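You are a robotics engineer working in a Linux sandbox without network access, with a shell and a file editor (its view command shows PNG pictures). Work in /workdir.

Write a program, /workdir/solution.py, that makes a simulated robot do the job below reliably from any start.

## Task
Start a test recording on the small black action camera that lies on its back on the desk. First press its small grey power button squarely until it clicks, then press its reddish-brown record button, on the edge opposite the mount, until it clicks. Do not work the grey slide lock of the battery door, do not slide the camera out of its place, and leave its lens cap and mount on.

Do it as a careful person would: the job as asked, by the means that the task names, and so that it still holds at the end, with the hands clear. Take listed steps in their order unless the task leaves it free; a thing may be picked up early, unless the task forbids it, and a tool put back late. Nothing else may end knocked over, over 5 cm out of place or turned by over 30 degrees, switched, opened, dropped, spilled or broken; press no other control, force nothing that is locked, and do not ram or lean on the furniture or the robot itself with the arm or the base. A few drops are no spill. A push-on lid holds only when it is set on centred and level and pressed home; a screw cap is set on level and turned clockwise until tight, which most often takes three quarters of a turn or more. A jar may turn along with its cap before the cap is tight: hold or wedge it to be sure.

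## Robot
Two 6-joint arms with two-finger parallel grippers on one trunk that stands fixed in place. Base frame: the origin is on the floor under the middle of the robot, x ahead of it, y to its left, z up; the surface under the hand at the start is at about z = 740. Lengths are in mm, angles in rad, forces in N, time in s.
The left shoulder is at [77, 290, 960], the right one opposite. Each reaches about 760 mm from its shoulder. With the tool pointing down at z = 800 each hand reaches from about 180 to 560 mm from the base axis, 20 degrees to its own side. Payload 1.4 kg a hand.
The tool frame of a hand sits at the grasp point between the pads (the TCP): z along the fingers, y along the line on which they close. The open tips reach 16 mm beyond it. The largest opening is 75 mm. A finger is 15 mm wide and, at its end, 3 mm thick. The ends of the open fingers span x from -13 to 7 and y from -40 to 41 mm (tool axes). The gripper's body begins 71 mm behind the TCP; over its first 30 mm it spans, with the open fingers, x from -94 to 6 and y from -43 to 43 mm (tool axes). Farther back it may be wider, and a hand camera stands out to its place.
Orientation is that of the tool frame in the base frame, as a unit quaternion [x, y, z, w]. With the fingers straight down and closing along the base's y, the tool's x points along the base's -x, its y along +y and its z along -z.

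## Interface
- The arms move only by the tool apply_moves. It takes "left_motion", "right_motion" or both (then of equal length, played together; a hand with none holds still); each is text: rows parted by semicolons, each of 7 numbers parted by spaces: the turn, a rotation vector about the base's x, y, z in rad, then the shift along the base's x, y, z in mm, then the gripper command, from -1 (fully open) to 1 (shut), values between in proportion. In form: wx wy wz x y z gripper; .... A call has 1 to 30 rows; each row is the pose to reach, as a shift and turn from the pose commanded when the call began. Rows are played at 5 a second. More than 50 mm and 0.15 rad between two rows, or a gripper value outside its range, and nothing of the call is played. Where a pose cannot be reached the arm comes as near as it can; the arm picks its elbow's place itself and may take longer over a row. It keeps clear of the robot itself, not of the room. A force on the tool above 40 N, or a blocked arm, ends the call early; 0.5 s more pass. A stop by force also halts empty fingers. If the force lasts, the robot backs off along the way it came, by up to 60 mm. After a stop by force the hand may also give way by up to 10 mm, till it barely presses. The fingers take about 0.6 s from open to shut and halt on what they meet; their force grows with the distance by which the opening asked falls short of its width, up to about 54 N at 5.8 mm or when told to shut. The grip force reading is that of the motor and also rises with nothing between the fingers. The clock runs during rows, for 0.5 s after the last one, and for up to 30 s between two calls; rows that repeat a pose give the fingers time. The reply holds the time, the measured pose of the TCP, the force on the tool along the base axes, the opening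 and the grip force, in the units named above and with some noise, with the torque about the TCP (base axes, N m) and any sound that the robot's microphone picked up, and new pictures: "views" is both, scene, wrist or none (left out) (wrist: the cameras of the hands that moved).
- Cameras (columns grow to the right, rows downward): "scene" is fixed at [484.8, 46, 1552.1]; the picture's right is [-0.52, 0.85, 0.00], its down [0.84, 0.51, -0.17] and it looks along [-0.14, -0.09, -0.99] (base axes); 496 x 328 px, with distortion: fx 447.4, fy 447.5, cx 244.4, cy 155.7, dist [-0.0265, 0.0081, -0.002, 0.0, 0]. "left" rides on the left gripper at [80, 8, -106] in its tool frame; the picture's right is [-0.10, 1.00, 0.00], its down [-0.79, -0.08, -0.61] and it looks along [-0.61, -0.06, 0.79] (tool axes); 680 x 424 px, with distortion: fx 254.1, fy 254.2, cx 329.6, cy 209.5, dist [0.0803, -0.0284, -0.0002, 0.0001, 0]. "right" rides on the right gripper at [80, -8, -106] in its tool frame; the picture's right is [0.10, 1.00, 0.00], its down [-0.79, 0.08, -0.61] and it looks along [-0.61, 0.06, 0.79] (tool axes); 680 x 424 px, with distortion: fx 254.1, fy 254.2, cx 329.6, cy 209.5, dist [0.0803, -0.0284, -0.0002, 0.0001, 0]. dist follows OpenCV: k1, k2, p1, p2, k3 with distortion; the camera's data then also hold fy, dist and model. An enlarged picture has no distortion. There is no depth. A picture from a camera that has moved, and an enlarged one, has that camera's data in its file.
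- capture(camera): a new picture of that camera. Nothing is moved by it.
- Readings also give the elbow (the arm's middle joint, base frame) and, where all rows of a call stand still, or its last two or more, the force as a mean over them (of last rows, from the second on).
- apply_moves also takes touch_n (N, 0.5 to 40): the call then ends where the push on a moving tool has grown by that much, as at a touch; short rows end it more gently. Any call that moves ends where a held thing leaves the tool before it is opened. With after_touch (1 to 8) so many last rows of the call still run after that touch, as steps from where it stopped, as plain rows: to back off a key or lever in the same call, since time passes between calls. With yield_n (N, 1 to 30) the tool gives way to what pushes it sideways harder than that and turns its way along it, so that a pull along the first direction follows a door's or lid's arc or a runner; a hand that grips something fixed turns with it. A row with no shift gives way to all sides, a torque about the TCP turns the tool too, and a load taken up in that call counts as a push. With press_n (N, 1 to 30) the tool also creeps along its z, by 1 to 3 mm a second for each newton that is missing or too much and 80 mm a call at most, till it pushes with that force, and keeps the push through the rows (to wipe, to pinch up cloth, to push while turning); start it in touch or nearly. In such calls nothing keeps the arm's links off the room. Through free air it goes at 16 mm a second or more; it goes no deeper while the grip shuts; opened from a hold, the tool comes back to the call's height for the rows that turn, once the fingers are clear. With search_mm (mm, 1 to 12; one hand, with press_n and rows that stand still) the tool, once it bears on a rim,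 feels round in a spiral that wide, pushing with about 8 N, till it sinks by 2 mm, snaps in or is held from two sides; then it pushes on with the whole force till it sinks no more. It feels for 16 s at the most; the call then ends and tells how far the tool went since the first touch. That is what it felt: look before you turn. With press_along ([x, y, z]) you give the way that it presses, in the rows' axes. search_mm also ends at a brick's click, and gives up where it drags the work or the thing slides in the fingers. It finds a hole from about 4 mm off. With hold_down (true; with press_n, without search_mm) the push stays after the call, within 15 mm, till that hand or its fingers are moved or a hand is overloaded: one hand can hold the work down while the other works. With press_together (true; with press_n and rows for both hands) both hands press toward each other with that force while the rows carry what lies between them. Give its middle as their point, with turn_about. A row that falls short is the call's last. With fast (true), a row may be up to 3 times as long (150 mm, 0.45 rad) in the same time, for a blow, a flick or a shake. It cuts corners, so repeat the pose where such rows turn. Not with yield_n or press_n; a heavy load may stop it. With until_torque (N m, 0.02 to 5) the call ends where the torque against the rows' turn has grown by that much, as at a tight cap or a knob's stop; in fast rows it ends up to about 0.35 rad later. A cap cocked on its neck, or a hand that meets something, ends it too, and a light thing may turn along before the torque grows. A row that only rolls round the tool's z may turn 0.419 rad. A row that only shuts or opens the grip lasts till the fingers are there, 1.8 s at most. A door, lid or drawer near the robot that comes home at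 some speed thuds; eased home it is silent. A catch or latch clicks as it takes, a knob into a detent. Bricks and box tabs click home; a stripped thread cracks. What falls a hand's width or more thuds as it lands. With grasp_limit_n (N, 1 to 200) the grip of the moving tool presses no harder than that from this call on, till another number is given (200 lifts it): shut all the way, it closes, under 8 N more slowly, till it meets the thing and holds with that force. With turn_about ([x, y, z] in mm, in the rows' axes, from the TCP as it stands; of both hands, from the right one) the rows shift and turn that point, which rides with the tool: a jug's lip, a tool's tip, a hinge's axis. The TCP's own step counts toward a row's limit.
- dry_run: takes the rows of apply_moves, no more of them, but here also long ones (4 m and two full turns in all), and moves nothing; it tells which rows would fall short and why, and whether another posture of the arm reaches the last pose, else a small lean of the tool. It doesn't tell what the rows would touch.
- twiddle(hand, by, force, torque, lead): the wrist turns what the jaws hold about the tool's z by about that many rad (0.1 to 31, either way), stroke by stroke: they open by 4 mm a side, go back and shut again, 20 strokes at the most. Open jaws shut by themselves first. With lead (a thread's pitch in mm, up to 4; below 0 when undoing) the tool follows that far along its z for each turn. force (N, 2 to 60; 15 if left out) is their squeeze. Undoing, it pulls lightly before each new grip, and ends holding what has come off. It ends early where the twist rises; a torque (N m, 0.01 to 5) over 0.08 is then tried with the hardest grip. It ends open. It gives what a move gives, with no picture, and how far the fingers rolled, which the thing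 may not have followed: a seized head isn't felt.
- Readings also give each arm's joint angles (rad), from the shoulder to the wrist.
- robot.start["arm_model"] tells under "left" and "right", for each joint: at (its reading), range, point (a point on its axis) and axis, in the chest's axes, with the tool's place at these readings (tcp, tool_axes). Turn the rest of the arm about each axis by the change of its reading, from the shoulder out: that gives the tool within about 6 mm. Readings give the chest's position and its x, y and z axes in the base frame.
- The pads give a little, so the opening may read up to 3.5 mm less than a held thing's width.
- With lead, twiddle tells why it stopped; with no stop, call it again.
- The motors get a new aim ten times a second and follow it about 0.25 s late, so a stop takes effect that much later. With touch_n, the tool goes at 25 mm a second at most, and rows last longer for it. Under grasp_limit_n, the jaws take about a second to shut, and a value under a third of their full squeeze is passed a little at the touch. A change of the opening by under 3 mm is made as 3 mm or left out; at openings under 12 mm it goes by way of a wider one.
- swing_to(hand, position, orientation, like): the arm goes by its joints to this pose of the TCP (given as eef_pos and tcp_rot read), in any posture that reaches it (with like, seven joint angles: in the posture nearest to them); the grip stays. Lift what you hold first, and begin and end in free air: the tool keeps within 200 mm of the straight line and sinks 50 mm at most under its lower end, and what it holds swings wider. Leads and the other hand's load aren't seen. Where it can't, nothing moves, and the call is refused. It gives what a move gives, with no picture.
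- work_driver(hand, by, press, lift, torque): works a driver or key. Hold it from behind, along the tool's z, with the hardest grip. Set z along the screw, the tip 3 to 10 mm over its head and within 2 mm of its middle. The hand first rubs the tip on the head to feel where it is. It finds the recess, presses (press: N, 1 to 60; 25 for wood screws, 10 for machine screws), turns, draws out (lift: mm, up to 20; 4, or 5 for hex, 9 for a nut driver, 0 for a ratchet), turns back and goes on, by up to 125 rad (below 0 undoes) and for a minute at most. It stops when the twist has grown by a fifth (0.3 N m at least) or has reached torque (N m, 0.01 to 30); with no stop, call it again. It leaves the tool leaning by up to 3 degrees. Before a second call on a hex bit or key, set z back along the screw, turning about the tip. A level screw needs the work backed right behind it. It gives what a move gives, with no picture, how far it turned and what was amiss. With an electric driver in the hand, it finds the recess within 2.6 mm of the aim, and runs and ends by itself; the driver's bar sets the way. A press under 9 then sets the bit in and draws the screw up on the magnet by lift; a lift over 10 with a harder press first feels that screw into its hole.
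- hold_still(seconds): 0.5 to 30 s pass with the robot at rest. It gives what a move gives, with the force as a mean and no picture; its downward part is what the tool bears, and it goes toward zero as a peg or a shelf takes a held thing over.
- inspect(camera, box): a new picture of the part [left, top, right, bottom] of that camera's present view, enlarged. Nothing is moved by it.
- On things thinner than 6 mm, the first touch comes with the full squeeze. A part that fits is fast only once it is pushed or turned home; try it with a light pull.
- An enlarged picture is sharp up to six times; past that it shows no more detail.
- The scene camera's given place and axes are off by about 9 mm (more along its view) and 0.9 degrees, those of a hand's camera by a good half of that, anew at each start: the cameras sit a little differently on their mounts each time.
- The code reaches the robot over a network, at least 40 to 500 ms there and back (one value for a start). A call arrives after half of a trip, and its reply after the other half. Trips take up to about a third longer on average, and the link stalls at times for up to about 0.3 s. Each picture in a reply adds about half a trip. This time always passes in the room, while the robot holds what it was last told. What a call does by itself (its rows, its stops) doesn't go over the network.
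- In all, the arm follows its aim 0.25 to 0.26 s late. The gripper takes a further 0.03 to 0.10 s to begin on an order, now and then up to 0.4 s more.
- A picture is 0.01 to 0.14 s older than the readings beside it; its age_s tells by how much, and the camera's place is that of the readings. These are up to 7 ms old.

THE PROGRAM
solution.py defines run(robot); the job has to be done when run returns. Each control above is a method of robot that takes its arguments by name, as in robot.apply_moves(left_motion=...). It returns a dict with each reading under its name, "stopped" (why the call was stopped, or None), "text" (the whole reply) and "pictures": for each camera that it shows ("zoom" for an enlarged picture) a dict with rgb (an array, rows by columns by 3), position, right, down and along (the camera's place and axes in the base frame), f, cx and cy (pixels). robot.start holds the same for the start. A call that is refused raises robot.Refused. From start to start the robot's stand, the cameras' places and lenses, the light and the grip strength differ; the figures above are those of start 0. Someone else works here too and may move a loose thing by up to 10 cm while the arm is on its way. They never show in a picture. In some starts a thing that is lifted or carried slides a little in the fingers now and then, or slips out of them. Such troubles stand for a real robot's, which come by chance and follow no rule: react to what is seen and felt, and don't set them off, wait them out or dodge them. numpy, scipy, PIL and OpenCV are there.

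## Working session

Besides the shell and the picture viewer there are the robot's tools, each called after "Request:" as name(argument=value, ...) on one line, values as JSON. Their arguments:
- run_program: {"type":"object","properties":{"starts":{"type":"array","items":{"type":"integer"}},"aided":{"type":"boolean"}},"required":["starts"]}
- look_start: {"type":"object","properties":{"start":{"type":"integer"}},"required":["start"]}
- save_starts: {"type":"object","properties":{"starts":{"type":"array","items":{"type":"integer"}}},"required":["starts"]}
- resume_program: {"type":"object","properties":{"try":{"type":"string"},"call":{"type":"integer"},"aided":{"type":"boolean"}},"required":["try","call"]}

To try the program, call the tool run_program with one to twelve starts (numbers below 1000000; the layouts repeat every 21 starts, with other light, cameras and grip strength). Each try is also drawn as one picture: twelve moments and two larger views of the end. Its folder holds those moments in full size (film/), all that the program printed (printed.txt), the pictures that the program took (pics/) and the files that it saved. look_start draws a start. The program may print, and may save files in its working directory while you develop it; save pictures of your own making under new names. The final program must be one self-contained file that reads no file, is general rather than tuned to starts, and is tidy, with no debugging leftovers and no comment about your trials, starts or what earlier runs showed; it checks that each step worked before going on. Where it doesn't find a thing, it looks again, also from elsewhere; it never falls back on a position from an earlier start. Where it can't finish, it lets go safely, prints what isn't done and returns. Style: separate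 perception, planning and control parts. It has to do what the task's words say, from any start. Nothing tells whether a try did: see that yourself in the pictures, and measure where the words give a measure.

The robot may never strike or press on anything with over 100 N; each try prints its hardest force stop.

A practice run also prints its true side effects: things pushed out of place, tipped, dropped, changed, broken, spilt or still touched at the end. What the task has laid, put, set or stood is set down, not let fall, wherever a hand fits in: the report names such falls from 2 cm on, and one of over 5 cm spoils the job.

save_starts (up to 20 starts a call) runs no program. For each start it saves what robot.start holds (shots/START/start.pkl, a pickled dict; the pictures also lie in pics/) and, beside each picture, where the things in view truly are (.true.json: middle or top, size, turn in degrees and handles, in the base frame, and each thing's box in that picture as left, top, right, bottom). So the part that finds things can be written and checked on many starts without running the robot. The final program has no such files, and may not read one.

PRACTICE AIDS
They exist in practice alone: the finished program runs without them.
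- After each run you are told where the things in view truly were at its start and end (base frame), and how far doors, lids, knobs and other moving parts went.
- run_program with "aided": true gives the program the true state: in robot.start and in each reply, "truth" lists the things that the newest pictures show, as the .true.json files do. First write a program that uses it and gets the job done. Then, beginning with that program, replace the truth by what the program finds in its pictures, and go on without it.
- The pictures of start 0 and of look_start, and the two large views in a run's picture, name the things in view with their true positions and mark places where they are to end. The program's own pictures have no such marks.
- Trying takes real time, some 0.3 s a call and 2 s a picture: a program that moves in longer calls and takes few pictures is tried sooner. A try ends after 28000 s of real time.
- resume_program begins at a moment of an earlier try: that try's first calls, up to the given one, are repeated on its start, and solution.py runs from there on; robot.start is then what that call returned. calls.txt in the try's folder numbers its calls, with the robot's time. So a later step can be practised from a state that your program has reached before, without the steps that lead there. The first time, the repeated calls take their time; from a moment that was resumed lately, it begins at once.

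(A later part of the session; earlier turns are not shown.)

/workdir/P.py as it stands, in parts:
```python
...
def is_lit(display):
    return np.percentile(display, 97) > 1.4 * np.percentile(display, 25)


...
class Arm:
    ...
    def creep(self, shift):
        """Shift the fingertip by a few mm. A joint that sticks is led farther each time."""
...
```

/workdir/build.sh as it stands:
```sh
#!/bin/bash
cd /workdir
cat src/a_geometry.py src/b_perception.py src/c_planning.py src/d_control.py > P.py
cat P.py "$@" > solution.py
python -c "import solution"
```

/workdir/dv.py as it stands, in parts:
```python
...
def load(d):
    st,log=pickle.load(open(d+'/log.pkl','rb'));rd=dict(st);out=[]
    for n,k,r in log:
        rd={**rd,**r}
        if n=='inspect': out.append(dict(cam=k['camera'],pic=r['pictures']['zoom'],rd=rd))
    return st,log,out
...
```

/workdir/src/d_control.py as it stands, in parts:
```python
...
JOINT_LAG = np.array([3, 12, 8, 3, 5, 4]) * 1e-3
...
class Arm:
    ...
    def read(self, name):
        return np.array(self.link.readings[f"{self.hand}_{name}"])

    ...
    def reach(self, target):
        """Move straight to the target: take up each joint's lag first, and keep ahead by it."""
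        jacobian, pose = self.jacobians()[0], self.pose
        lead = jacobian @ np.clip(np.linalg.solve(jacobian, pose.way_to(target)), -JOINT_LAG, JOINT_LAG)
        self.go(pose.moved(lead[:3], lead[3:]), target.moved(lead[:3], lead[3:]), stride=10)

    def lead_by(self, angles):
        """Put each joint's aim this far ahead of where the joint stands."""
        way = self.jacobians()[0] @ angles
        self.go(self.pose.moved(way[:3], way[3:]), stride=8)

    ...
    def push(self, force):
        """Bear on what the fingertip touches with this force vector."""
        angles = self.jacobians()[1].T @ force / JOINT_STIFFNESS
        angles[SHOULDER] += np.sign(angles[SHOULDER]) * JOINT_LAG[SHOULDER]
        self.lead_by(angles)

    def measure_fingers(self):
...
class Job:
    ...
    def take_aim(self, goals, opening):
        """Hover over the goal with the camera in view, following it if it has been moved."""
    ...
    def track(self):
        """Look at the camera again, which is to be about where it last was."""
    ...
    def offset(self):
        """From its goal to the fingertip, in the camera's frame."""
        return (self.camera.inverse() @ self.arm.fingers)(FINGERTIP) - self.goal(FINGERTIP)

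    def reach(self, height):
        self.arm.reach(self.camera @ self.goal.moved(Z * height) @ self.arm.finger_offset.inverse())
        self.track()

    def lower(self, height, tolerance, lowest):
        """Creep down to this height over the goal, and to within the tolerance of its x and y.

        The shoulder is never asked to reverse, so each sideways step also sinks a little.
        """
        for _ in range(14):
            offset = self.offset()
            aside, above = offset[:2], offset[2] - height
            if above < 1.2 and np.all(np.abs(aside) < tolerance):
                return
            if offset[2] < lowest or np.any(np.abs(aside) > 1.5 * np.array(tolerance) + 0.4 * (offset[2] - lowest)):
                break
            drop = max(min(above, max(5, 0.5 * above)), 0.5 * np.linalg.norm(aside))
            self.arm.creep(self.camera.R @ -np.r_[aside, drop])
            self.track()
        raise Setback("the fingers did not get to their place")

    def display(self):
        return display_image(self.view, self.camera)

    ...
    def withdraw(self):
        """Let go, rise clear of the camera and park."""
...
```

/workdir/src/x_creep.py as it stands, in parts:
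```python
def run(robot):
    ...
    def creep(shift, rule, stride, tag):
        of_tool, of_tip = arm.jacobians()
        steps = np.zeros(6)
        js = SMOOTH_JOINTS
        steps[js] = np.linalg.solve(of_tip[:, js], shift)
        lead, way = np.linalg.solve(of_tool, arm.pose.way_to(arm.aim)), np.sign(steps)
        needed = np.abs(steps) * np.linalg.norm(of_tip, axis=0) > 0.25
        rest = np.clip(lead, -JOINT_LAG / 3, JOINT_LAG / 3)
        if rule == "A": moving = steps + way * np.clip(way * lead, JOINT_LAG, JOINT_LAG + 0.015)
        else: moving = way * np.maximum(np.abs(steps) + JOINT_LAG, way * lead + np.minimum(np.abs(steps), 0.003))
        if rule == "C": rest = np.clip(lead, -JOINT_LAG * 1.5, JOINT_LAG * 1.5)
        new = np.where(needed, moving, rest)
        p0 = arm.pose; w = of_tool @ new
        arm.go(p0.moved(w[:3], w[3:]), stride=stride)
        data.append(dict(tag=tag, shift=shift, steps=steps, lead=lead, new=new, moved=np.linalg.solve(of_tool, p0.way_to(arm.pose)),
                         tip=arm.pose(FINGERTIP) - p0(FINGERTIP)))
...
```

Request:
run_program(starts=[3,5], aided=true)

```text
start 3: the program ran to its end; ended at 408 s after 265 calls; force stops 0; side effects: none; picture: runs/012_start3/film.png
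truly, at the start (base frame, mm): camera power button middle [520.0, 42.0, 768.0], slid to -0.0 (shut 0.0, open 1.0); camera record button middle [515.0, 9.0, 752.0], slid to -0.0 (shut 0.0, open 1.0); fitted adhesive base middle [502.0, 88.0, 758.0], turned -6.0 degrees; mount buckle middle [503.0, 81.0, 757.0], turned to 0.0 degrees (shut 0.0, open 50.0); black lens cap middle [483.0, 26.0, 771.0], turned -3.0 degrees; tilting camera mount middle [501.0, 66.0, 756.0], turned -3.0 degrees; action camera middle [499.0, 34.0, 757.0], turned -3.0 degrees; mount thumb screw middle [524.0, 68.0, 757.0], turned to 0.0 degrees (shut 0.0, open 180.0); camera battery door middle [533.0, 31.0, 754.0], turned to 0.2 degrees (shut 0.0, open 90.0); black storage case zip middle [570.0, -245.0, 767.0], slid to 0.0 (shut 104.0, open 0.0); blue storage case zip middle [635.0, 107.0, 766.0], slid to 104.0 (shut 104.0, open 0.0); housing buckle middle [645.0, -131.0, 757.0], turned to 0.0 degrees (shut 0.0, open -50.0); parcel scale tare button middle [584.0, 365.0, 759.0], slid to -0.0 (shut 0.0, open 2.0); housing thumb screw middle [650.0, -105.0, 757.0], turned to 0.0 degrees (shut 0.0, open 180.0); black storage case middle [643.0, -284.0, 758.0], turned -80.0 degrees; blue storage case lid middle [704.0, 154.0, 799.0], turned to -0.0 degrees (shut 0.0, open 180.0)
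truly, at the end (base frame, mm): camera power button middle [520.0, 42.0, 768.0], slid to -0.0 (shut 0.0, open 1.0); camera record button middle [515.0, 9.0, 752.0], slid to -0.0 (shut 0.0, open 1.0); mount thumb screw middle [524.0, 68.0, 757.0], turned to 0.0 degrees (shut 0.0, open 180.0); tilting camera mount middle [501.0, 66.0, 756.0], turned -3.0 degrees; black lens cap middle [483.0, 26.0, 771.0], turned -3.0 degrees; action camera middle [499.0, 34.0, 757.0], turned -3.0 degrees; mount buckle middle [503.0, 81.0, 757.0], turned to 0.0 degrees (shut 0.0, open 50.0); fitted adhesive base middle [502.0, 88.0, 758.0], turned -6.0 degrees; blue storage case zip middle [635.0, 107.0, 766.0], slid to 104.0 (shut 104.0, open 0.0); housing latch middle [681.0, -69.0, 754.0], turned to -0.0 degrees (shut 0.0, open 80.0); housing thumb screw middle [650.0, -105.0, 757.0], turned to 0.0 degrees (shut 0.0, open 180.0); blue storage case lid middle [704.0, 154.0, 799.0], turned to -0.0 degrees (shut 0.0, open 180.0); blue storage case middle [703.0, 154.0, 758.0], turned -94.0 degrees; housing buckle middle [645.0, -131.0, 757.0], turned to 0.0 degrees (shut 0.0, open -50.0); clear dive housing middle [682.0, -112.0, 764.0], turned -78.0 degrees; housing back door middle [690.0, -110.0, 743.0], turned to -0.0 degrees (shut 0.0, open 150.0)
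truly, parts that move: camera power button slides from 0 (shut) to 1 (open) mm: -0 at the start, -0 to -0 on the way, -0 at the end; camera record button slides from 0 (shut) to 1 (open) mm: -0 at the start, -0 to -0 on the way, -0 at the end; mount buckle turns from 0 (shut) to 50 (open) degrees: 0 at the start, 0 to 0 on the way, 0 at the end; mount thumb screw turns from 0 (shut) to 180 (open) degrees: 0 at the start, 0 to 0 on the way, 0 at the end; camera battery door turns from 0 (shut) to 90 (open) degrees: 0.2 at the start, 0.2 to 0.2 on the way, 0.2 at the end; black storage case zip slides from 104 (shut) to 0 (open) mm: 0 at the start, 0 to 0 on the way, 0 at the end; blue storage case zip slides from 104 (shut) to 0 (open) mm: 104 at the start, 104 to 104 on the way, 104 at the end; housing buckle turns from 0 (shut) to -50 (open) degrees: 0 at the start, 0 to 0 on the way, 0 at the end

start 5: the program ran to its end; ended at 374 s after 265 calls; force stops 0; side effects: none; picture: runs/012_start5/film.png
truly, at the start (base frame, mm): black storage case zip middle [620.0, -245.0, 767.0], slid to 0.0 (shut 104.0, open 0.0); black lens cap middle [533.0, 26.0, 771.0], turned -3.0 degrees; fitted adhesive base middle [552.0, 88.0, 758.0], turned -6.0 degrees; mount buckle middle [553.0, 81.0, 757.0], turned to 0.0 degrees (shut 0.0, open 50.0); tilting camera mount middle [551.0, 66.0, 756.0], turned -3.0 degrees; action camera middle [549.0, 34.0, 757.0], turned -3.0 degrees; mount thumb screw middle [574.0, 68.0, 757.0], turned to 0.0 degrees (shut 0.0, open 180.0); housing buckle middle [695.0, -131.0, 757.0], turned to 0.0 degrees (shut 0.0, open -50.0); black storage case middle [693.0, -284.0, 758.0], turned -80.0 degrees; housing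 thumb screw middle [700.0, -105.0, 757.0], turned to 0.0 degrees (shut 0.0, open 180.0); contents leaflet middle [714.0, -227.0, 740.0], its own corners [[662.0, -189.0, 740.0], [661.0, -263.0, 740.0], [766.0, -264.0, 740.0], [767.0, -190.0, 741.0]], 100% lying open; steel pin middle [701.0, -322.0, 747.0], turned -70.0 degrees; grey lens cloth middle [728.0, -122.0, 741.0], its own corners [[678.0, -53.0, 741.0], [672.0, -186.0, 743.0], [777.0, -191.0, 742.0], [784.0, -57.0, 741.0]], 100% lying open; clear cloth sleeve middle [728.0, -117.0, 741.0]; blue storage case zip middle [685.0, 107.0, 766.0], slid to 104.0 (shut 104.0, open 0.0); clear dive housing middle [732.0, -112.0, 764.0], turned -78.0 degrees
truly, at the end (base frame, mm): camera record button middle [565.0, 9.0, 752.0], slid to -0.0 (shut 0.0, open 1.0); black lens cap middle [533.0, 26.0, 771.0], turned -3.0 degrees; action camera middle [549.0, 34.0, 757.0], turned -3.0 degrees; tilting camera mount middle [551.0, 66.0, 756.0], turned -3.0 degrees; mount buckle middle [553.0, 81.0, 757.0], turned to 0.0 degrees (shut 0.0, open 50.0); mount thumb screw middle [574.0, 68.0, 757.0], turned to 0.0 degrees (shut 0.0, open 180.0); fitted adhesive base middle [552.0, 88.0, 758.0], turned -6.0 degrees; blue storage case zip middle [685.0, 107.0, 766.0], slid to 104.0 (shut 104.0, open 0.0); housing thumb screw middle [700.0, -105.0, 757.0], turned to 0.0 degrees (shut 0.0, open 180.0); housing latch middle [731.0, -69.0, 754.0], turned to -0.0 degrees (shut 0.0, open 80.0); housing buckle middle [695.0, -131.0, 757.0], turned to 0.0 degrees (shut 0.0, open -50.0); blue storage case lid middle [754.0, 154.0, 799.0], turned to -0.0 degrees (shut 0.0, open 180.0); blue storage case middle [753.0, 154.0, 758.0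], turned -94.0 degrees; clear dive housing middle [732.0, -112.0, 764.0], turned -78.0 degrees; grey lens cloth middle [728.0, -122.0, 741.0], its own corners [[678.0, -53.0, 741.0], [672.0, -186.0, 743.0], [777.0, -191.0, 742.0], [784.0, -57.0, 741.0]], 100% lying open; clear cloth sleeve middle [728.0, -117.0, 741.0]
truly, parts that move: black storage case zip slides from 104 (shut) to 0 (open) mm: 0 at the start, 0 to 0 on the way, 0 at the end; mount buckle turns from 0 (shut) to 50 (open) degrees: 0 at the start, 0 to 0 on the way, 0 at the end; mount thumb screw turns from 0 (shut) to 180 (open) degrees: 0 at the start, 0 to 0 on the way, 0 at the end; housing buckle turns from 0 (shut) to -50 (open) degrees: 0 at the start, 0 to 0 on the way, 0 at the end; housing thumb screw turns from 0 (shut) to 180 (open) degrees: 0 at the start, 0 to 0 on the way, 0 at the end; blue storage case zip slides from 104 (shut) to 0 (open) mm: 104 at the start, 104 to 104 on the way, 104 at the end; parcel scale tare button slides from 0 (shut) to 2 (open) mm: -0 at the start, -0 to -0 on the way, -0 at the end; blue storage case lid turns from 0 (shut) to 180 (open) degrees: -0 at the start, -0 to -0 on the way, -0 at the end
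```

```bash
cd /workdir && cat > cr.py <<'EOF'
import pickle,glob,numpy as np,sys
np.set_printoptions(suppress=True, precision=1, linewidth=200)
D=sum([pickle.load(open(f,'rb')) for f in glob.glob(sys.argv[1]+'*/creep.pkl')],[])
for tag in sorted({d['tag'] for d in D}):
    for name,sel in(('big',lambda z:z>=4.9),('small',lambda z:z<4.9)):
        S=[d for d in D if d['tag']==tag and sel(-d['shift'][2])]
        E=np.array([d['tip']-d['shift'] for d in S]);L=1e3*np.array([d['new']-d['moved'] for d in S])
        print(tag,name,len(S),'mean',E.mean(0),'sd',E.std(0),'max',np.abs(E[:,:2]).max(0),'over %.1f'%-E[:,2].min(),'lead1',L.mean(0)[:4],L.std(0)[:4])
EOF
python cr.py runs/012
```

```text
('A', 1.5) big 32 mean [ 0.1  0.  -0.7] sd [1.1 0.8 1.9] max [2.5 2. ] over 3.4 lead1 [-0.1 12.5 -1.2 -2.5] [1.6 3.  4.5 3.8]
('A', 1.5) small 40 mean [-0.2  0.  -0.7] sd [1.1 1.  1.2] max [2.1 1.9] over 2.6 lead1 [-0.  11.1  1.2 -4.2] [1.7 2.8 4.8 6.4]
('A', 10) big 32 mean [ 0.1 -0.2 -0.4] sd [1.2 0.9 2.3] max [2.7 2.6] over 5.4 lead1 [-0.4 14.2 -2.8 -1.3] [1.9 3.5 3.9 4.7]
('A', 10) small 40 mean [-0.2  0.  -0.8] sd [1.1 1.  1.4] max [2.8 2.1] over 4.7 lead1 [-0.5 12.7 -1.2 -2.5] [1.5 2.6 4.1 6.3]
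('B', 1.5) big 32 mean [0.  0.  0.4] sd [1.  1.  1.7] max [2.4 2. ] over 2.6 lead1 [ 0.8 13.1 -0.7 -2.8] [1.9 3.2 3.7 3.5]
('B', 1.5) small 40 mean [-0.1  0.2 -0.4] sd [1.3 0.8 1.5] max [3.7 2.7] over 3.5 lead1 [ 0.7 12.7 -1.4 -1.6] [1.7 3.2 5.4 5.7]
('B', 10) big 32 mean [-0.   0.1  0.6] sd [1.2 0.9 1.5] max [3.1 1.9] over 2.6 lead1 [ 0.3 14.2 -2.7 -2. ] [2.3 3.6 4.6 5.5]
('B', 10) small 40 mean [ 0.   0.2 -0.2] sd [1.  0.9 1.2] max [2.5 2.5] over 3.1 lead1 [-0.  12.4 -0.7 -2.1] [1.7 2.8 3.4 5.7]
('C', 1.5) big 32 mean [-0.1  0.2 -0.4] sd [1.4 1.1 2.3] max [2.9 3. ] over 4.9 lead1 [ 1.  11.8 -1.  -2.1] [2.5 3.6 5.9 5.3]
('C', 1.5) small 40 mean [ 0.2  0.2 -0.2] sd [1.3 1.  1.5] max [3.  2.6] over 2.9 lead1 [ 0.6 12.2 -1.8 -1.2] [1.8 2.9 4.3 5.3]
('C', 10) big 32 mean [-0.7  0.2 -0.8] sd [1.7 1.1 2.5] max [4.2 3. ] over 5.5 lead1 [-0.7 11.4 -0.1 -4. ] [2.5 3.2 3.1 4.9]
('C', 10) small 40 mean [-0.2  0.  -0.3] sd [1.1 0.8 1.4] max [2.6 1.8] over 3.1 lead1 [-0.5 12.1 -0.4 -2.2] [2.3 3.2 3.9 4.8]
```

```bash
cd /workdir && ls runs | tail -8 && ls src && grep -n "def creep" -A 12 src/d_control.py && grep -n "def press_power" -A 20 src/d_control.py
```

```text
009_start1
010_start1
010_start3
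011_start2
011_start3
011_start4
012_start3
012_start5
a_geometry.py
b_perception.py
c_planning.py
d_control.py
x_creep.py
x_swing.py
z_dev.py
131:    def creep(self, shift):
132-        """Shift the fingertip by a few mm. A joint that sticks is led farther each time."""
133-        of_tool, of_tip = self.jacobians()
134-        steps = np.zeros(6)
135-        steps[SMOOTH_JOINTS] = np.linalg.solve(of_tip[:, SMOOTH_JOINTS], shift)
136-        lead, way = np.linalg.solve(of_tool, self.pose.way_to(self.aim)), np.sign(steps)
137-        needed = np.abs(steps) * np.linalg.norm(of_tip, axis=0) > 0.25
138-        moving = steps + way * np.clip(way * lead, JOINT_LAG, JOINT_LAG + 0.015)
139-        self.lead_by(np.where(needed, moving, np.clip(lead, -JOINT_LAG / 3, JOINT_LAG / 3)))
140-
141-    def push(self, force):
142-        """Bear on what the fingertip touches with this force vector."""
143-        angles = self.jacobians()[1].T @ force / JOINT_STIFFNESS
265:    def press_power(self):
266-        self.reach(42)
267-        self.reach(28)
268-        self.lower(4, (1.5, 1.5), lowest=0.5)
269-        self.lower(0, (2.5, 2.5), lowest=-2)
270-        self.power_tried, self.link.clicked = True, False
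271-        for force in PRESS_FORCES:
272-            if is_lit(self.display()):
273-                break
274-            offset = self.offset()
275-            if np.linalg.norm(offset[:2]) > 4 or offset[2] < -3.5:
276-                raise Setback("the fingertip has left the power button")
277-            self.arm.push(-force * self.camera.R[:, 2])
278-            if self.link.clicked:
279-                break
280-            self.track()
281-        self.reach(HOVER - 15)
282-
283-    def pinch_record(self):
284-        self.reach(PINCH_DEPTH + 40)
285-        self.reach(PINCH_DEPTH + 28)
```

```bash
cd /workdir && python - <<'EOF'
p='src/d_control.py';s=open(p).read()
s=s.replace('''        moving = steps + way * np.clip(way * lead, JOINT_LAG, JOINT_LAG + 0.015)
        self.lead_by(np.where(needed, moving, np.clip(lead, -JOINT_LAG / 3, JOINT_LAG / 3)))
''','''        moving = way * np.maximum(np.abs(steps) + JOINT_LAG, way * lead + np.minimum(np.abs(steps), 0.003))
        self.lead_by(np.where(needed, moving, np.clip(lead, -JOINT_LAG / 3, JOINT_LAG / 3)), stride)
''')
s=s.replace('def creep(self, shift):','def creep(self, shift, stride):')
s=s.replace('def lead_by(self, angles):','def lead_by(self, angles, stride):').replace('way[3:]), stride=8)','way[3:]), stride=stride)')
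s=s.replace('        self.lead_by(angles)\n','        self.lead_by(angles, stride=1)\n')
s=s.replace('self.arm.creep(self.camera.R @ -np.r_[aside, drop])','self.arm.creep(self.camera.R @ -np.r_[aside, drop], stride=max(0.7, offset[2] / 3))')
open(p,'w').write(s)
import pickle
_,log,H,O,Ro=pickle.load(open('runs/007_start3/log.pkl','rb'))
print(log[8]['truth']['camera power button']);print(log[8]['truth'].get('camera record button'))
EOF
cat > src/x_click.py <<'EOF'


def run(robot):
    np.set_printoptions(suppress=True, precision=1, linewidth=200)
    j = Job(robot)
    def state(tag):
        heard = j.link.clicked; j.link.clicked = False
        r = robot.capture(camera="left"); j.track(); d = j.display()
        t = [t for t in r["truth"] if t["name"] == "camera power button"]
        print(tag, j.offset(), j.arm.read("contact_force"), "click" * heard, "LIT" * bool(is_lit(d)), t and {k: v for k, v in t[0].items() if k not in ("name", "size", "centre", "axis", "foot_top_z", "handles")} and str(t[0])[-0:0], t and [v for k, v in t[0].items() if "slid" in k or k in ("at", "now", "joint")])
        return heard
    j.take_aim(power_goals, 0)
    for rep in range(2):
        j.reach(42); j.reach(28); j.lower(5, (1.5, 1.5), lowest=1.5); state("gate")
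        for f in np.arange(0.4, 6, 0.3):
            j.arm.push(-f * j.camera.R[:, 2])
            if state("push %.1f" % f): break
        if rep:
            for f in (6, 9, 13, 18):
                j.arm.push(-f * j.camera.R[:, 2]); state("push %.1f" % f)
        j.reach(60); state("up")
    j.withdraw()
EOF
./build.sh src/x_click.py
```

```text
{'name': 'camera power button', 'centre': [520.0, 42.0, 768.0], 'handles': [[520.0, 42.0, 769.0]], 'moves': 'slides', 'axis': [0.0, 0.07, -1.0], 'now': -0.0, 'shut_open': [0.0, 1.0]}
{'name': 'camera record button', 'centre': [515.0, 9.0, 752.0], 'handles': [[515.0, 8.0, 752.0]], 'moves': 'slides', 'axis': [0.05, 1.0, 0.07], 'now': -0.0, 'shut_open': [0.0, 1.0]}
```

```bash
cd /workdir && cat build.sh && wc -l src/* && cat src/a_geometry.py src/b_perception.py
```

```text
#!/bin/bash
cd /workdir
cat src/a_geometry.py src/b_perception.py src/c_planning.py src/d_control.py > P.py
cat P.py "$@" > solution.py
python -c "import solution"
   91 src/a_geometry.py
  332 src/b_perception.py
  109 src/c_planning.py
  362 src/d_control.py
   22 src/x_click.py
   36 src/x_creep.py
   35 src/x_swing.py
   41 src/z_dev.py
 1028 total
"""Switch on an action camera that lies on its back, then start a recording.

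The power button is pressed from above with the shut fingertips. The record button is
pinched against the opposite edge, so that the camera is not pushed along the desk.
Both the camera and the fingers are measured in the hand camera's pictures, which
makes the aim independent of the errors in the arm's readings.

Lengths are in mm, angles in rad, forces in N.
"""
from collections import namedtuple

import cv2
import numpy as np
from scipy.ndimage import map_coordinates
from scipy.spatial.transform import Rotation

# ---------------------------------------------------------------------------------------
# Geometry
# ---------------------------------------------------------------------------------------

X, Y, Z = np.eye(3)


def turn(vector):
    return Rotation.from_rotvec(vector).as_matrix()


def rotvec(matrix):
    return Rotation.from_matrix(matrix).as_rotvec()


def unit(vector):
    return np.asarray(vector, float) / np.linalg.norm(vector)


def axes_from(z, x):
    """The rotation with this z axis whose x axis is nearest to x."""
    z = unit(z)
    x = unit(x - z * (x @ z))
    return np.column_stack([x, np.cross(z, x), z])


class Pose:
    """A frame with rotation R and origin t; called, it maps points out of the frame."""

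    def __init__(self, R, t):
        self.R, self.t = np.asarray(R, float), np.asarray(t, float)

    def __call__(self, points):
        return points @ self.R.T + self.t

    def __matmul__(self, other):
        return Pose(self.R @ other.R, self(other.t))

    def inverse(self):
        return Pose(self.R.T, -self.t @ self.R)

    def moved(self, shift, spin=(0, 0, 0)):
        return Pose(turn(spin) @ self.R, self.t + shift)

    def way_to(self, other):
        """Shift and rotation vector that lead to the other pose."""
        return np.r_[other.t - self.t, rotvec(other.R @ self.R.T)]


# ---------------------------------------------------------------------------------------
# Shapes. The action camera's frame lies in the middle of its front face, with x toward
# the battery door, y toward the mount and z out of the face.
# ---------------------------------------------------------------------------------------

DESK_HEIGHT = 740.0
FACE_HEIGHT = DESK_HEIGHT + 26.0
REST_TILT = np.radians(4)                 # the mount props up its side of the camera

RoundedBox = namedtuple("RoundedBox", "x y half_x half_y corner top fillet")
BODY = RoundedBox(0.0, 0.0, 33.0, 23.0, 8.2, 0.0, 2.0)
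LENS_CAP = RoundedBox(-15.57, -7.0, 17.55, 16.1, 7.84, 7.9, 0.67)
DISPLAY = np.array([[5.77, -17.2, 0.7], [29.27, -17.2, 0.7], [29.27, -1.82, 0.7], [5.77, -1.82, 0.7]])
POWER_BUTTON = np.array([21.0, 10.97, 1.9])
POWER_SYMBOL_RADII = (1.78, 2.49)
RECORD_FACE_Y = -25.0
GAP_MIDDLE_X = 21.5                       # between the mount's plate and its thumb screw's knob

# A finger in tool axes, with y counted outward from its inner face.
FINGERTIP = np.array([6.0, 0.0, 16.0])    # the corner that faces the hand camera
FINGER_BACK = np.array([[5.67, 2.28, 14.45], [6.5, 6.67, -11.84], [7.8, 13.43, -29.58]])
FINGER_INSIDE = np.array([[4.96, -0.51, 18.06], [-6.85, -0.51, 18.06], [-22.3, -0.56, -0.58]])
FULL_OPENING = 75.0
SPREAD = 1.036                            # of the fingers' blades, per mm of opening


# ---------------------------------------------------------------------------------------
# Perception
# ---------------------------------------------------------------------------------------

Outline = namedtuple("Outline", "points tangents bright slack part")
Sighting = namedtuple("Sighting", "pose score parts")
PARTS = DISPLAY_PART, SYMBOL_PART, OUTER_RIM_PART, INNER_RIM_PART, CAP_PART = range(5)


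class View:
    """A picture with its pinhole camera, placed in the base frame."""

    def __init__(self, picture):
        self.pose = Pose(np.column_stack([picture[k] for k in ("right", "down", "along")]), picture["position"])
        self.eye = self.pose.t
        self.f, self.centre = picture["f"], np.array([picture["cx"], picture["cy"]])
        self.size = np.array(picture["rgb"].shape[1::-1])
        self.grey = np.sqrt(picture["rgb"].astype(np.float32).mean(axis=2) + 4)
        self.clear = np.pad(np.ones(self.size[::-1] - 4, np.uint8), 2)

    def project(self, points):
        local = (points - self.eye) @ self.pose.R
        return self.centre + self.f * local[..., :2] / np.maximum(local[..., 2:], 1)

    def shows(self, pixels):
        cells = np.clip(np.round(pixels), 0, self.size - 1).astype(int)
        return self.clear[cells[..., 1], cells[..., 0]] > 0

    def ignore(self, points):
        """Leave out the part of the picture that these points span."""
        hull = cv2.convexHull(np.round(self.project(points)).astype(np.int32))
        cv2.fillConvexPoly(self.clear, hull, 0)
        cv2.polylines(self.clear, [hull], True, 0, 9)

    def scale(self, point):
        """Pixels per mm at this point."""
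        return self.f / max((point - self.eye) @ self.pose.R[:, 2], 1)

    def box_around(self, point, radius):
        """The box to enlarge in order to see this far around the point."""
        half = min(self.scale(point) * radius / self.size[0], 0.5) * self.size
        middle = np.clip(self.project(point), half, self.size - half)
        return [int(v) for v in np.r_[middle - half, middle + half]]

    def blurred(self, sigma):
        return cv2.GaussianBlur(self.grey, (0, 0), sigma)


def stroke(points, tangents, bright, slack, part):
    """Edge points, their tangents, the way to the brighter side and the allowed error."""
    shape = np.shape(points)
    return Outline(points, np.broadcast_to(tangents, shape), np.broadcast_to(bright, shape),
                   np.full(shape[0], slack), np.full(shape[0], part))


def straight(start, end, count, bright, slack, part=0):
    return stroke(np.linspace(start, end, count + 2)[1:-1], unit(end - start), bright, slack, part)


def join(strokes):
    return Outline(*(np.concatenate(field) for field in zip(*strokes)))


def select(outline, keep):
    return Outline(*(field[keep] for field in outline))


def perimeter(box, count_x, count_y):
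    """Points and outward normals around the top of a rounded box."""
    inner = np.array([box.half_x, box.half_y, 0]) - [box.corner, box.corner, 0]
    points, normals = [], []
    for k, signs in enumerate([(1, 1, 0), (-1, 1, 0), (-1, -1, 0), (1, -1, 0)]):
        pivot = np.array([box.x, box.y, box.top]) + inner * signs
        count = (count_x, count_y)[k % 2]
        around = [(k + (i + 0.5) / 4, 0) for i in range(4)]
        along = [(k + 1, (i + 0.5) / count * 2 * inner[k % 2]) for i in range(count)]
        for quarter, run in around + along:
            cos, sin = np.cos(quarter * np.pi / 2), np.sin(quarter * np.pi / 2)
            normals.append([cos, sin, 0])
            points.append(pivot + [box.corner * cos - run * sin, box.corner * sin + run * cos, 0])
    return np.array(points), np.array(normals)


BODY_EDGE, CAP_EDGE = perimeter(BODY, 18, 10), perimeter(LENS_CAP, 6, 6)


def on_fillet(box, points, normals, angle):
    """Where the rounded edge of the box has turned by this angle from its top."""
    angle = np.reshape(angle, (-1, 1))
    return points + box.fillet * ((np.sin(angle) - 1) * normals + (np.cos(angle) - 1) * Z)


def behind_cap(points, eye):
    hidden = np.zeros(len(points), bool)
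    straight_half = np.array([LENS_CAP.half_x, LENS_CAP.half_y]) + 0.7 - LENS_CAP.corner
    for height in (3.0, LENS_CAP.top - 1):
        crossing = points + (eye - points) * (height - points[:, 2:]) / (eye[2] - points[:, 2:])
        beyond = np.abs(crossing[:, :2] - [LENS_CAP.x, LENS_CAP.y]) - straight_half
        hidden |= np.linalg.norm(np.maximum(beyond, 0), axis=1) < LENS_CAP.corner
    return hidden


def camera_outline(eye):
    """The edges of the action camera that are seen from this point of its own frame."""
    strokes = [straight(a, b, (16, 11)[k % 2], unit(np.cross(b - a, Z)), 0.1, DISPLAY_PART)
               for k, (a, b) in enumerate(zip(DISPLAY, np.roll(DISPLAY, -1, axis=0)))]
    angles = np.radians(np.linspace(-45, 225, 10))
    out = np.column_stack([np.cos(angles), np.sin(angles), 0 * angles])
    for radius, side in zip(POWER_SYMBOL_RADII, (1, -1)):
        strokes.append(stroke(POWER_BUTTON + radius * out, np.cross(Z, out), side * out, 0.1, SYMBOL_PART))

    beside_lock = (BODY_EDGE[0][:, 0] > 28) & (np.abs(BODY_EDGE[0][:, 1] - 9.5) < 4.5)
    points, out = (field[~beside_lock] for field in BODY_EDGE)
    facing = np.arctan2(((eye - points) * out).sum(axis=1), eye[2])
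    shine_ends = np.minimum(np.pi / 2 + facing, 0.94 - 0.04 * facing)
    uphill = np.sin(shine_ends)[:, None] * Z - np.cos(shine_ends)[:, None] * out
    strokes.append(stroke(on_fillet(BODY, points, out, shine_ends), np.cross(Z, out), uphill, 0.25, OUTER_RIM_PART))
    strokes.append(stroke(on_fillet(BODY, points, out, -0.03), np.cross(Z, out), out, 0.5, INNER_RIM_PART))
    face = join(strokes)

    points, out = CAP_EDGE
    facing = np.arctan2(((eye - points) * out).sum(axis=1), eye[2] - LENS_CAP.top)
    cap = stroke(on_fillet(LENS_CAP, points, out, np.pi / 2 + facing), np.cross(Z, out), out, 0.25, CAP_PART)
    return join([select(face, ~behind_cap(face.points, eye)), select(cap, facing < 0)])


def finger_outline(opening):
    """The edges of both fingers as the hand camera sees them, in tool axes."""
    strokes = []
    for side in (-1, 1):
        tip, back, inside = ((shape + Y * SPREAD * opening / 2) * [1, side, 1]
                             for shape in (FINGERTIP + np.outer([0.1, 1.3], Y), FINGER_BACK, FINGER_INSIDE))
        strokes += [straight(*tip, 3, Z, 0.08), straight(*back[:2], 14, Y, 0.08), straight(*back[1:], 7, Y, 0.08)]
        if opening > FULL_OPENING / 2:
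            strokes += [straight(*inside[:2], 6, Y, 0.08), straight(*inside[1:], 8, Y, 0.08)]
    return join(strokes)


def finger_hulls(opening):
    corners = np.vstack([FINGERTIP, FINGER_BACK, FINGER_BACK * [1, 0, 1], FINGER_INSIDE])
    return [(corners + Y * SPREAD * opening / 2) * [1, side, 1] for side in (-1, 1)]


def draw(project, pose, outline):
    """The outline under a projection: its points and their normals toward the bright side."""
    pixels = project(pose(outline.points))
    along = project(pose(outline.points + 0.1 * outline.tangents)) - pixels
    bright = project(pose(outline.points + 0.1 * outline.bright)) - pixels
    normals = along[:, ::-1] * [-1, 1] / (np.linalg.norm(along, axis=1, keepdims=True) + 1e-9)
    return pixels, normals * np.sign((bright * normals).sum(axis=1, keepdims=True))


def find_edges(image, pixels, normals, reach, either_way):
    """Offset and strength of the best edge along each normal."""
    steps = np.arange(-np.ceil(reach) - 1, np.ceil(reach) + 1.1, 0.5)
    line = pixels[:, None] + steps[None, :, None] * normals[:, None]
    across = (normals[:, ::-1] * [-1, 1])[:, None]
    profile = np.mean([map_coordinates(image, (line + k * across).T[::-1], order=1, mode="nearest").T
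                       for k in (-1.5, 0, 1.5)], axis=0)
    slope = profile[:, 2:] - profile[:, :-2]
    if either_way:
        slope = np.abs(slope)
    steps, before, here, after = steps[2:-2], slope[:, :-2], slope[:, 1:-1], slope[:, 2:]
    strength = np.maximum(here, 0) * (here >= before) * (here >= after)
    best = np.arange(len(pixels)), np.argmax(np.sqrt(strength) * np.exp(-0.5 * (steps / reach) ** 2), axis=1)
    bend = np.minimum(before - 2 * here + after, -1e-6)
    return steps[best[1]] + 0.25 * np.clip(((before - after) / bend)[best], -1, 1), strength[best]


Misses = namedtuple("Misses", "distance jacobian sigma found part")


def edge_misses(view, image, pose, outline, reach, floor, either_way=False):
    """How far the outline lies from the edges in the image, and how a motion changes that."""
    pixels, normals = draw(view.project, pose, outline)
    shown = view.shows(pixels)
    points, scale = pose(outline.points), view.scale(pose.t)
    distance, strength = find_edges(image, pixels, normals, max(reach * scale, 2), either_way)
    by_shift = np.column_stack([((view.project(points + 1e-3 * axis) - pixels) * normals).sum(axis=1) / 1e-3
                                for axis in (X, Y, Z)])
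    jacobian = np.hstack([by_shift, np.cross(points - pose.t, by_shift)])
    sigma = np.hypot(np.hypot(outline.slack, reach / 8) * scale, 0.3)
    return Misses(distance[shown], jacobian[shown], sigma[shown], strength[shown] > floor, outline.part[shown])


def robust_motion(misses, to_prior, prior_sigma):
    """The small motion that best explains the misses, and which edges agree with it."""
    distance, jacobian, sigma = misses.distance, misses.jacobian, misses.sigma
    prior, motion = 1 / np.square(prior_sigma), np.zeros(6)
    for width in (6, 3, 2, 2, 2):
        weight = misses.found / sigma ** 2 / (1 + ((distance - jacobian @ motion) / sigma / width) ** 2) ** 2
        motion = np.linalg.solve(jacobian.T @ (weight[:, None] * jacobian) + np.diag(prior),
                                 jacobian.T @ (weight * distance) + prior * to_prior)
    return motion, misses.found & (np.abs(distance - jacobian @ motion) < 1.5 * sigma)


def fit_camera(view, guess):
    """Pull the action camera's outline from a near guess onto the picture's edges."""
    scale = view.scale(guess.t)
    image, floor, pose = view.blurred(max(0.6, 0.15 * scale)), 0.35 / max(2, 0.6 * scale), guess
    for reach in (3, 2.5, 2, 1.5, 1, 0.8, 0.6, 0.6):
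        misses = edge_misses(view, image, pose, camera_outline(pose.inverse()(view.eye)), reach, floor)
        motion, agree = robust_motion(misses, pose.way_to(guess), [60, 60, 12, 0.05, 0.05, 0.2])
        pose = pose.moved(motion[:3], motion[3:])
    parts = [agree[misses.part == part].sum() / max((misses.part == part).sum(), 5) for part in PARTS]
    return Sighting(pose, agree.sum() / max(len(agree), 100), parts)


def lying_poses(view, place, yaws, heights=(0,), tilts=(0,)):
    """Ways in which the camera may lie on the line of sight through this place."""
    sight = view.eye - place
    axis = unit(np.cross(Z, sight) + 1e-6 * X)
    return [Pose(turn(axis * tilt) @ turn(Z * yaw) @ turn(X * REST_TILT), place + height * sight / sight[2])
            for yaw in yaws for height in heights for tilt in tilts]


def match_poses(view, place, radius, poses):
    """Slide each pose over a top view around the place; gives the best matches first."""
    density, margin, sectors = 1.2, 72, 16
    grid = np.arange(-int(radius * density) - margin, int(radius * density) + margin + 1) / density
    pixels = view.project(place + np.dstack(np.meshgrid(grid, grid, 0))).astype(np.float32)
    image = view.blurred(max(0.3 * view.scale(place) / density, 0.3))
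    top = cv2.GaussianBlur(cv2.remap(image, pixels, None, cv2.INTER_LINEAR, borderMode=cv2.BORDER_REPLICATE), (0, 0), 0.6)
    gx, gy = (cv2.Sobel(top, cv2.CV_32F, *order, scale=1 / 8) for order in ((1, 0), (0, 1)))
    size = np.hypot(gx, gy) + 1e-6
    strength = view.shows(pixels) * size ** 2 / (size ** 2 + 0.25 ** 2)
    maps = []
    for angle in np.arange(sectors) * 2 * np.pi / sectors:
        response = strength * np.maximum((gx * np.cos(angle) + gy * np.sin(angle)) / size, 0) ** 8
        maps.append(cv2.GaussianBlur(cv2.dilate(response.astype(np.float32), np.ones((3, 3))), (0, 0), 1.0))
    maps = np.array(maps) - cv2.blur(np.mean(maps, axis=0), (15, 15))

    def onto_top_view(points):
        flat = points + (view.eye - points) * (place[2] - points[:, 2:]) / (view.eye[2] - points[:, 2:])
        return (flat - place)[:, :2] * density

    span, matches = len(grid) - 2 * margin, []
    for pose in poses:
        outline = camera_outline(pose.inverse()(view.eye))
        cells, normals = draw(onto_top_view, pose, select(outline, outline.part != SYMBOL_PART))
        cells = np.clip(np.round(cells).astype(int) + margin, 0, 2 * margin)
        facing = np.round(np.arctan2(normals[:, 1], normals[:, 0]) / (2 * np.pi) * sectors).astype(int) % sectors
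        votes = np.zeros((span, span), np.float32)
        for (column, row), sector in zip(cells, facing):
            votes += maps[sector, row:row + span, column:column + span]
        row, column = np.unravel_index(votes.argmax(), votes.shape)
        shift = np.array([grid[column + margin], grid[row + margin], 0]) * (view.eye - pose.t)[2] / (view.eye - place)[2]
        matches.append((votes.max() / len(cells), pose.moved(shift)))
    return sorted(matches, key=lambda match: -match[0])


def yaw_of(pose):
    return np.arctan2(pose.R[1, 0], pose.R[0, 0])


def likely_poses(view, place, radius, count):
    """The best distinct matches of the camera around a place, however it is turned."""
    distinct = []
    for score, pose in match_poses(view, place, radius, lying_poses(view, place, np.radians(np.arange(0, 360, 6)))):
        ways = [other.way_to(pose) for _, other in distinct]
        if all(np.linalg.norm(way[:3]) > 20 or abs(way[5]) > 0.3 for way in ways):
            distinct.append((score, pose))
        if len(distinct) == count:
            break
    return distinct


def is_camera(sighting):
    parts = sighting.parts
    return sighting.score > 0.75 and parts[CAP_PART] > 0.6 and parts[SYMBOL_PART] + parts[DISPLAY_PART] > 0.9


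def camera_near(view, guess):
    """The camera, if it lies within about 20 mm of the guess; else None."""
    poses = lying_poses(view, guess.t, yaw_of(guess) + np.radians([-5, 0, 5]),
                        (-16, -8, 0, 8, 16, 24), np.radians([-4, 0, 4]))
    fits = [fit_camera(view, pose) for _, pose in match_poses(view, guess.t, 20, poses)[:4]]
    return max(filter(is_camera, fits), key=lambda fit: fit.score, default=None)


def camera_around(view, place, radius):
    """The camera, if it lies anywhere within the radius; else None."""
    fits = [camera_near(view, pose) for _, pose in likely_poses(view, place, radius, 3)]
    return max(filter(None, fits), key=lambda fit: fit.score, default=None)


def match_fingers(shots, nominal):
    """Slide the fingers' outline around its nominal pose in the hand camera's frame."""
    shifts = np.stack(np.meshgrid(*(np.arange(-18, 18, step) for step in (0.35, 0.6, 1.0))), axis=-1).reshape(-1, 3)
    votes = np.zeros(len(shifts))
    for view, opening in shots:
        outline = select(finger_outline(opening), slice(None, None, 2))
        normals = draw(view.project, view.pose @ nominal, outline)[1]
        image = view.blurred(1.0) - view.blurred(4.0)
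        gx, gy = (cv2.Sobel(image, cv2.CV_32F, *order, scale=1 / 8) for order in ((1, 0), (0, 1)))
        for point, normal in zip(nominal(outline.points), normals):
            response = (gx * normal[0] + gy * normal[1]) ** 2 / (gx ** 2 + gy ** 2 + 0.05 ** 2)
            pixels = np.clip(np.round(view.project(view.pose(point + shifts))).astype(int), 0, view.size - 1)
            votes += response[pixels[:, 1], pixels[:, 0]]
    return nominal.moved(shifts[votes.argmax()])


def fit_fingers(shots, nominal):
    """The tool's true pose in the hand camera's frame, from views at two openings."""
    pose = match_fingers(shots, nominal)
    for reach in (1.5, 1, 0.6, 0.5):
        each = []
        for view, opening in shots:
            misses = edge_misses(view, view.blurred(0.9), view.pose @ pose, finger_outline(opening), reach, 0.08, True)
            each.append(misses._replace(jacobian=misses.jacobian @ np.kron(np.eye(2), view.pose.R)))
        misses = Misses(*(np.concatenate(field) for field in zip(*each)))
        motion, agree = robust_motion(misses, pose.way_to(nominal), [20, 20, 20, 0.01, 0.01, 0.01])
        pose = pose.moved(motion[:3], motion[3:])
    return Sighting(pose, agree.sum() / max(len(agree), 100), None)


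def display_image(view, camera):
    """The part of the display that the lens cap never hides, as if seen from straight above."""
    grid = np.meshgrid(np.arange(DISPLAY[2, 0] - 1, 12, -0.2), np.arange(DISPLAY[0, 1] + 1, DISPLAY[2, 1] - 1, 0.2), DISPLAY[0, 2])
    pixels = view.project(camera(np.dstack(grid))).astype(np.float32)
    return cv2.GaussianBlur(cv2.remap(view.grey, pixels, None, cv2.INTER_LINEAR), (0, 0), 1.5)


def is_lit(display):
    return np.percentile(display, 97) > 1.4 * np.percentile(display, 25)


def same_text(display, other):
    glyphs, other_glyphs = (image - image.mean(axis=1, keepdims=True) for image in (display, other))
    return cv2.matchTemplate(glyphs, other_glyphs[5:-5, 5:-5], cv2.TM_CCOEFF_NORMED).max() > 0.7
```

```bash
cd /workdir && cat src/c_planning.py
```

```text
# ---------------------------------------------------------------------------------------
# Planning
# ---------------------------------------------------------------------------------------

SIDES = {"left": 1, "right": -1}
FINGERS_DOWN = turn(Y * np.pi)
HOVER = 80.0                              # height over the goal from which the hand takes aim
PINCH_OPENING = 54.0
PINCH_DEPTH = 11.5                        # of the fingertips under the camera's face

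# The goal is the tool's pose in the action camera's frame when the fingers are in place.
Plan = namedtuple("Plan", "hand goal")


class Kinematics:
    def __init__(self, model, chest):
        limits = np.array(model["range"])
        self.free = np.flatnonzero(limits[:, 1] > limits[:, 0])
        self.low, self.high = limits[self.free].T
        self.home = np.array(model["at"])[self.free]
        self.pivots = chest(np.array(model["point"])[self.free])
        self.axes = np.array([chest.R @ unit(model["axis"][k]) for k in self.free])
        tool_axes = np.array(model["tool_axes"])
        self.tool = chest @ Pose(axes_from(tool_axes[2], tool_axes[0]), model["tcp"])

    def forward(self, joints):
        """The tool's pose and its Jacobian."""
        link, pivots, axes = Pose(np.eye(3), np.zeros(3)), [], []
        for R, pivot, axis in zip(turn(self.axes * (joints - self.home)[:, None]), self.pivots, self.axes):
            pivots.append(link(pivot))
            axes.append(link.R @ axis)
            link = link @ Pose(R, pivot - R @ pivot)
        tool = link @ self.tool
        return tool, np.hstack([np.cross(axes, tool.t - pivots), axes]).T

    def inverse(self, target, joints):
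        """Joint angles for the target near the given ones; None if it is out of reach."""
        weights = np.array([1, 1, 1, 200, 200, 200])
        for _ in range(40):
            tool, jacobian = self.forward(joints)
            error, jacobian = weights * tool.way_to(target), weights[:, None] * jacobian
            if np.linalg.norm(error) < 0.05:
                return joints
            step = np.linalg.solve(jacobian.T @ jacobian + 25 * np.eye(6), jacobian.T @ error)
            joints = np.clip(joints + step * min(1, 0.4 / np.abs(step).max()), self.low, self.high)
        return None

    def reaches_easily(self, target):
        """Whether the target is reached with a bent elbow and away from the joint limits."""
        joints = self.inverse(target, self.home)
        return joints is not None and joints[2] > 0.7 and np.minimum(joints - self.low, self.high - joints).min() > 0.1


def search_places():
    """Places that cover the desk within reach, those in the middle first."""
    places = [np.array([x, y, FACE_HEIGHT]) for x in (340, 500, 660) for y in range(-320, 321, 160)]
    return sorted(places, key=lambda place: np.hypot(place[0] - 480, place[1]))


def parking_pose(hand):
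    return Pose(FINGERS_DOWN, [300, 300 * SIDES[hand], DESK_HEIGHT + 240])


def lookout_pose(hand):
    return Pose(turn(Y * 0.35) @ FINGERS_DOWN, [390, 130 * SIDES[hand], DESK_HEIGHT + 220])


def fingertip_at(point, R):
    return Pose(R, point - R @ FINGERTIP)


def power_goals(camera, shoulder):
    """Shut fingers on the power button, with costs: the less they lean, the better.

    The arm reaches farther with the fingers leaning outward. The hand camera stands to the side
    of that lean, and the corner of the fingertips that it sees touches first.
    """
    outward = unit((POWER_BUTTON - camera.inverse()(shoulder)) * [1, 1, 0])
    for degrees in range(0, 42, 2):
        lean = np.radians(degrees)
        for side in (-1, 1):
            viewer = turn(Z * side * np.radians(80)) @ outward
            R = axes_from(outward * np.sin(lean) - Z * np.cos(lean) - 0.05 * viewer, viewer)
            corner = POWER_BUTTON + viewer + min(10 * lean, 1.5) * outward
            fingers_hide_face = viewer @ POWER_BUTTON > 0
            yield degrees + 10 * fingers_hide_face, fingertip_at(corner, R)


def record_goals(camera, shoulder):
    """One finger before the record button and the other in the gap beside the mount, with costs."""
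    middle_y = (BODY.half_y + RECORD_FACE_Y) / 2 - 0.5
    for degrees in range(4, 50, 2):
        pitch = np.radians(degrees)
        for side in (1, -1):
            R = axes_from(side * X * np.sin(pitch) - Z * np.cos(pitch), -side * X)
            corner = [GAP_MIDDLE_X - 3.5 * side, middle_y, -PINCH_DEPTH]
            yield abs(degrees - 20) + 10 * (side < 0), fingertip_at(corner, R)


def choose_plan(goals, camera, models, preferred):
    """The cheapest of the goals that one of the arms reaches, also from above; else None."""
    options = [(cost + 5 * (hand != preferred), Plan(hand, goal))
               for hand, model in models.items() for cost, goal in goals(camera, model.pivots[0])]
    for _, plan in sorted(options, key=lambda option: option[0]):
        if all(models[plan.hand].reaches_easily(camera @ plan.goal.moved(Z * height)) for height in (0, HOVER)):
            return plan
    return None
```

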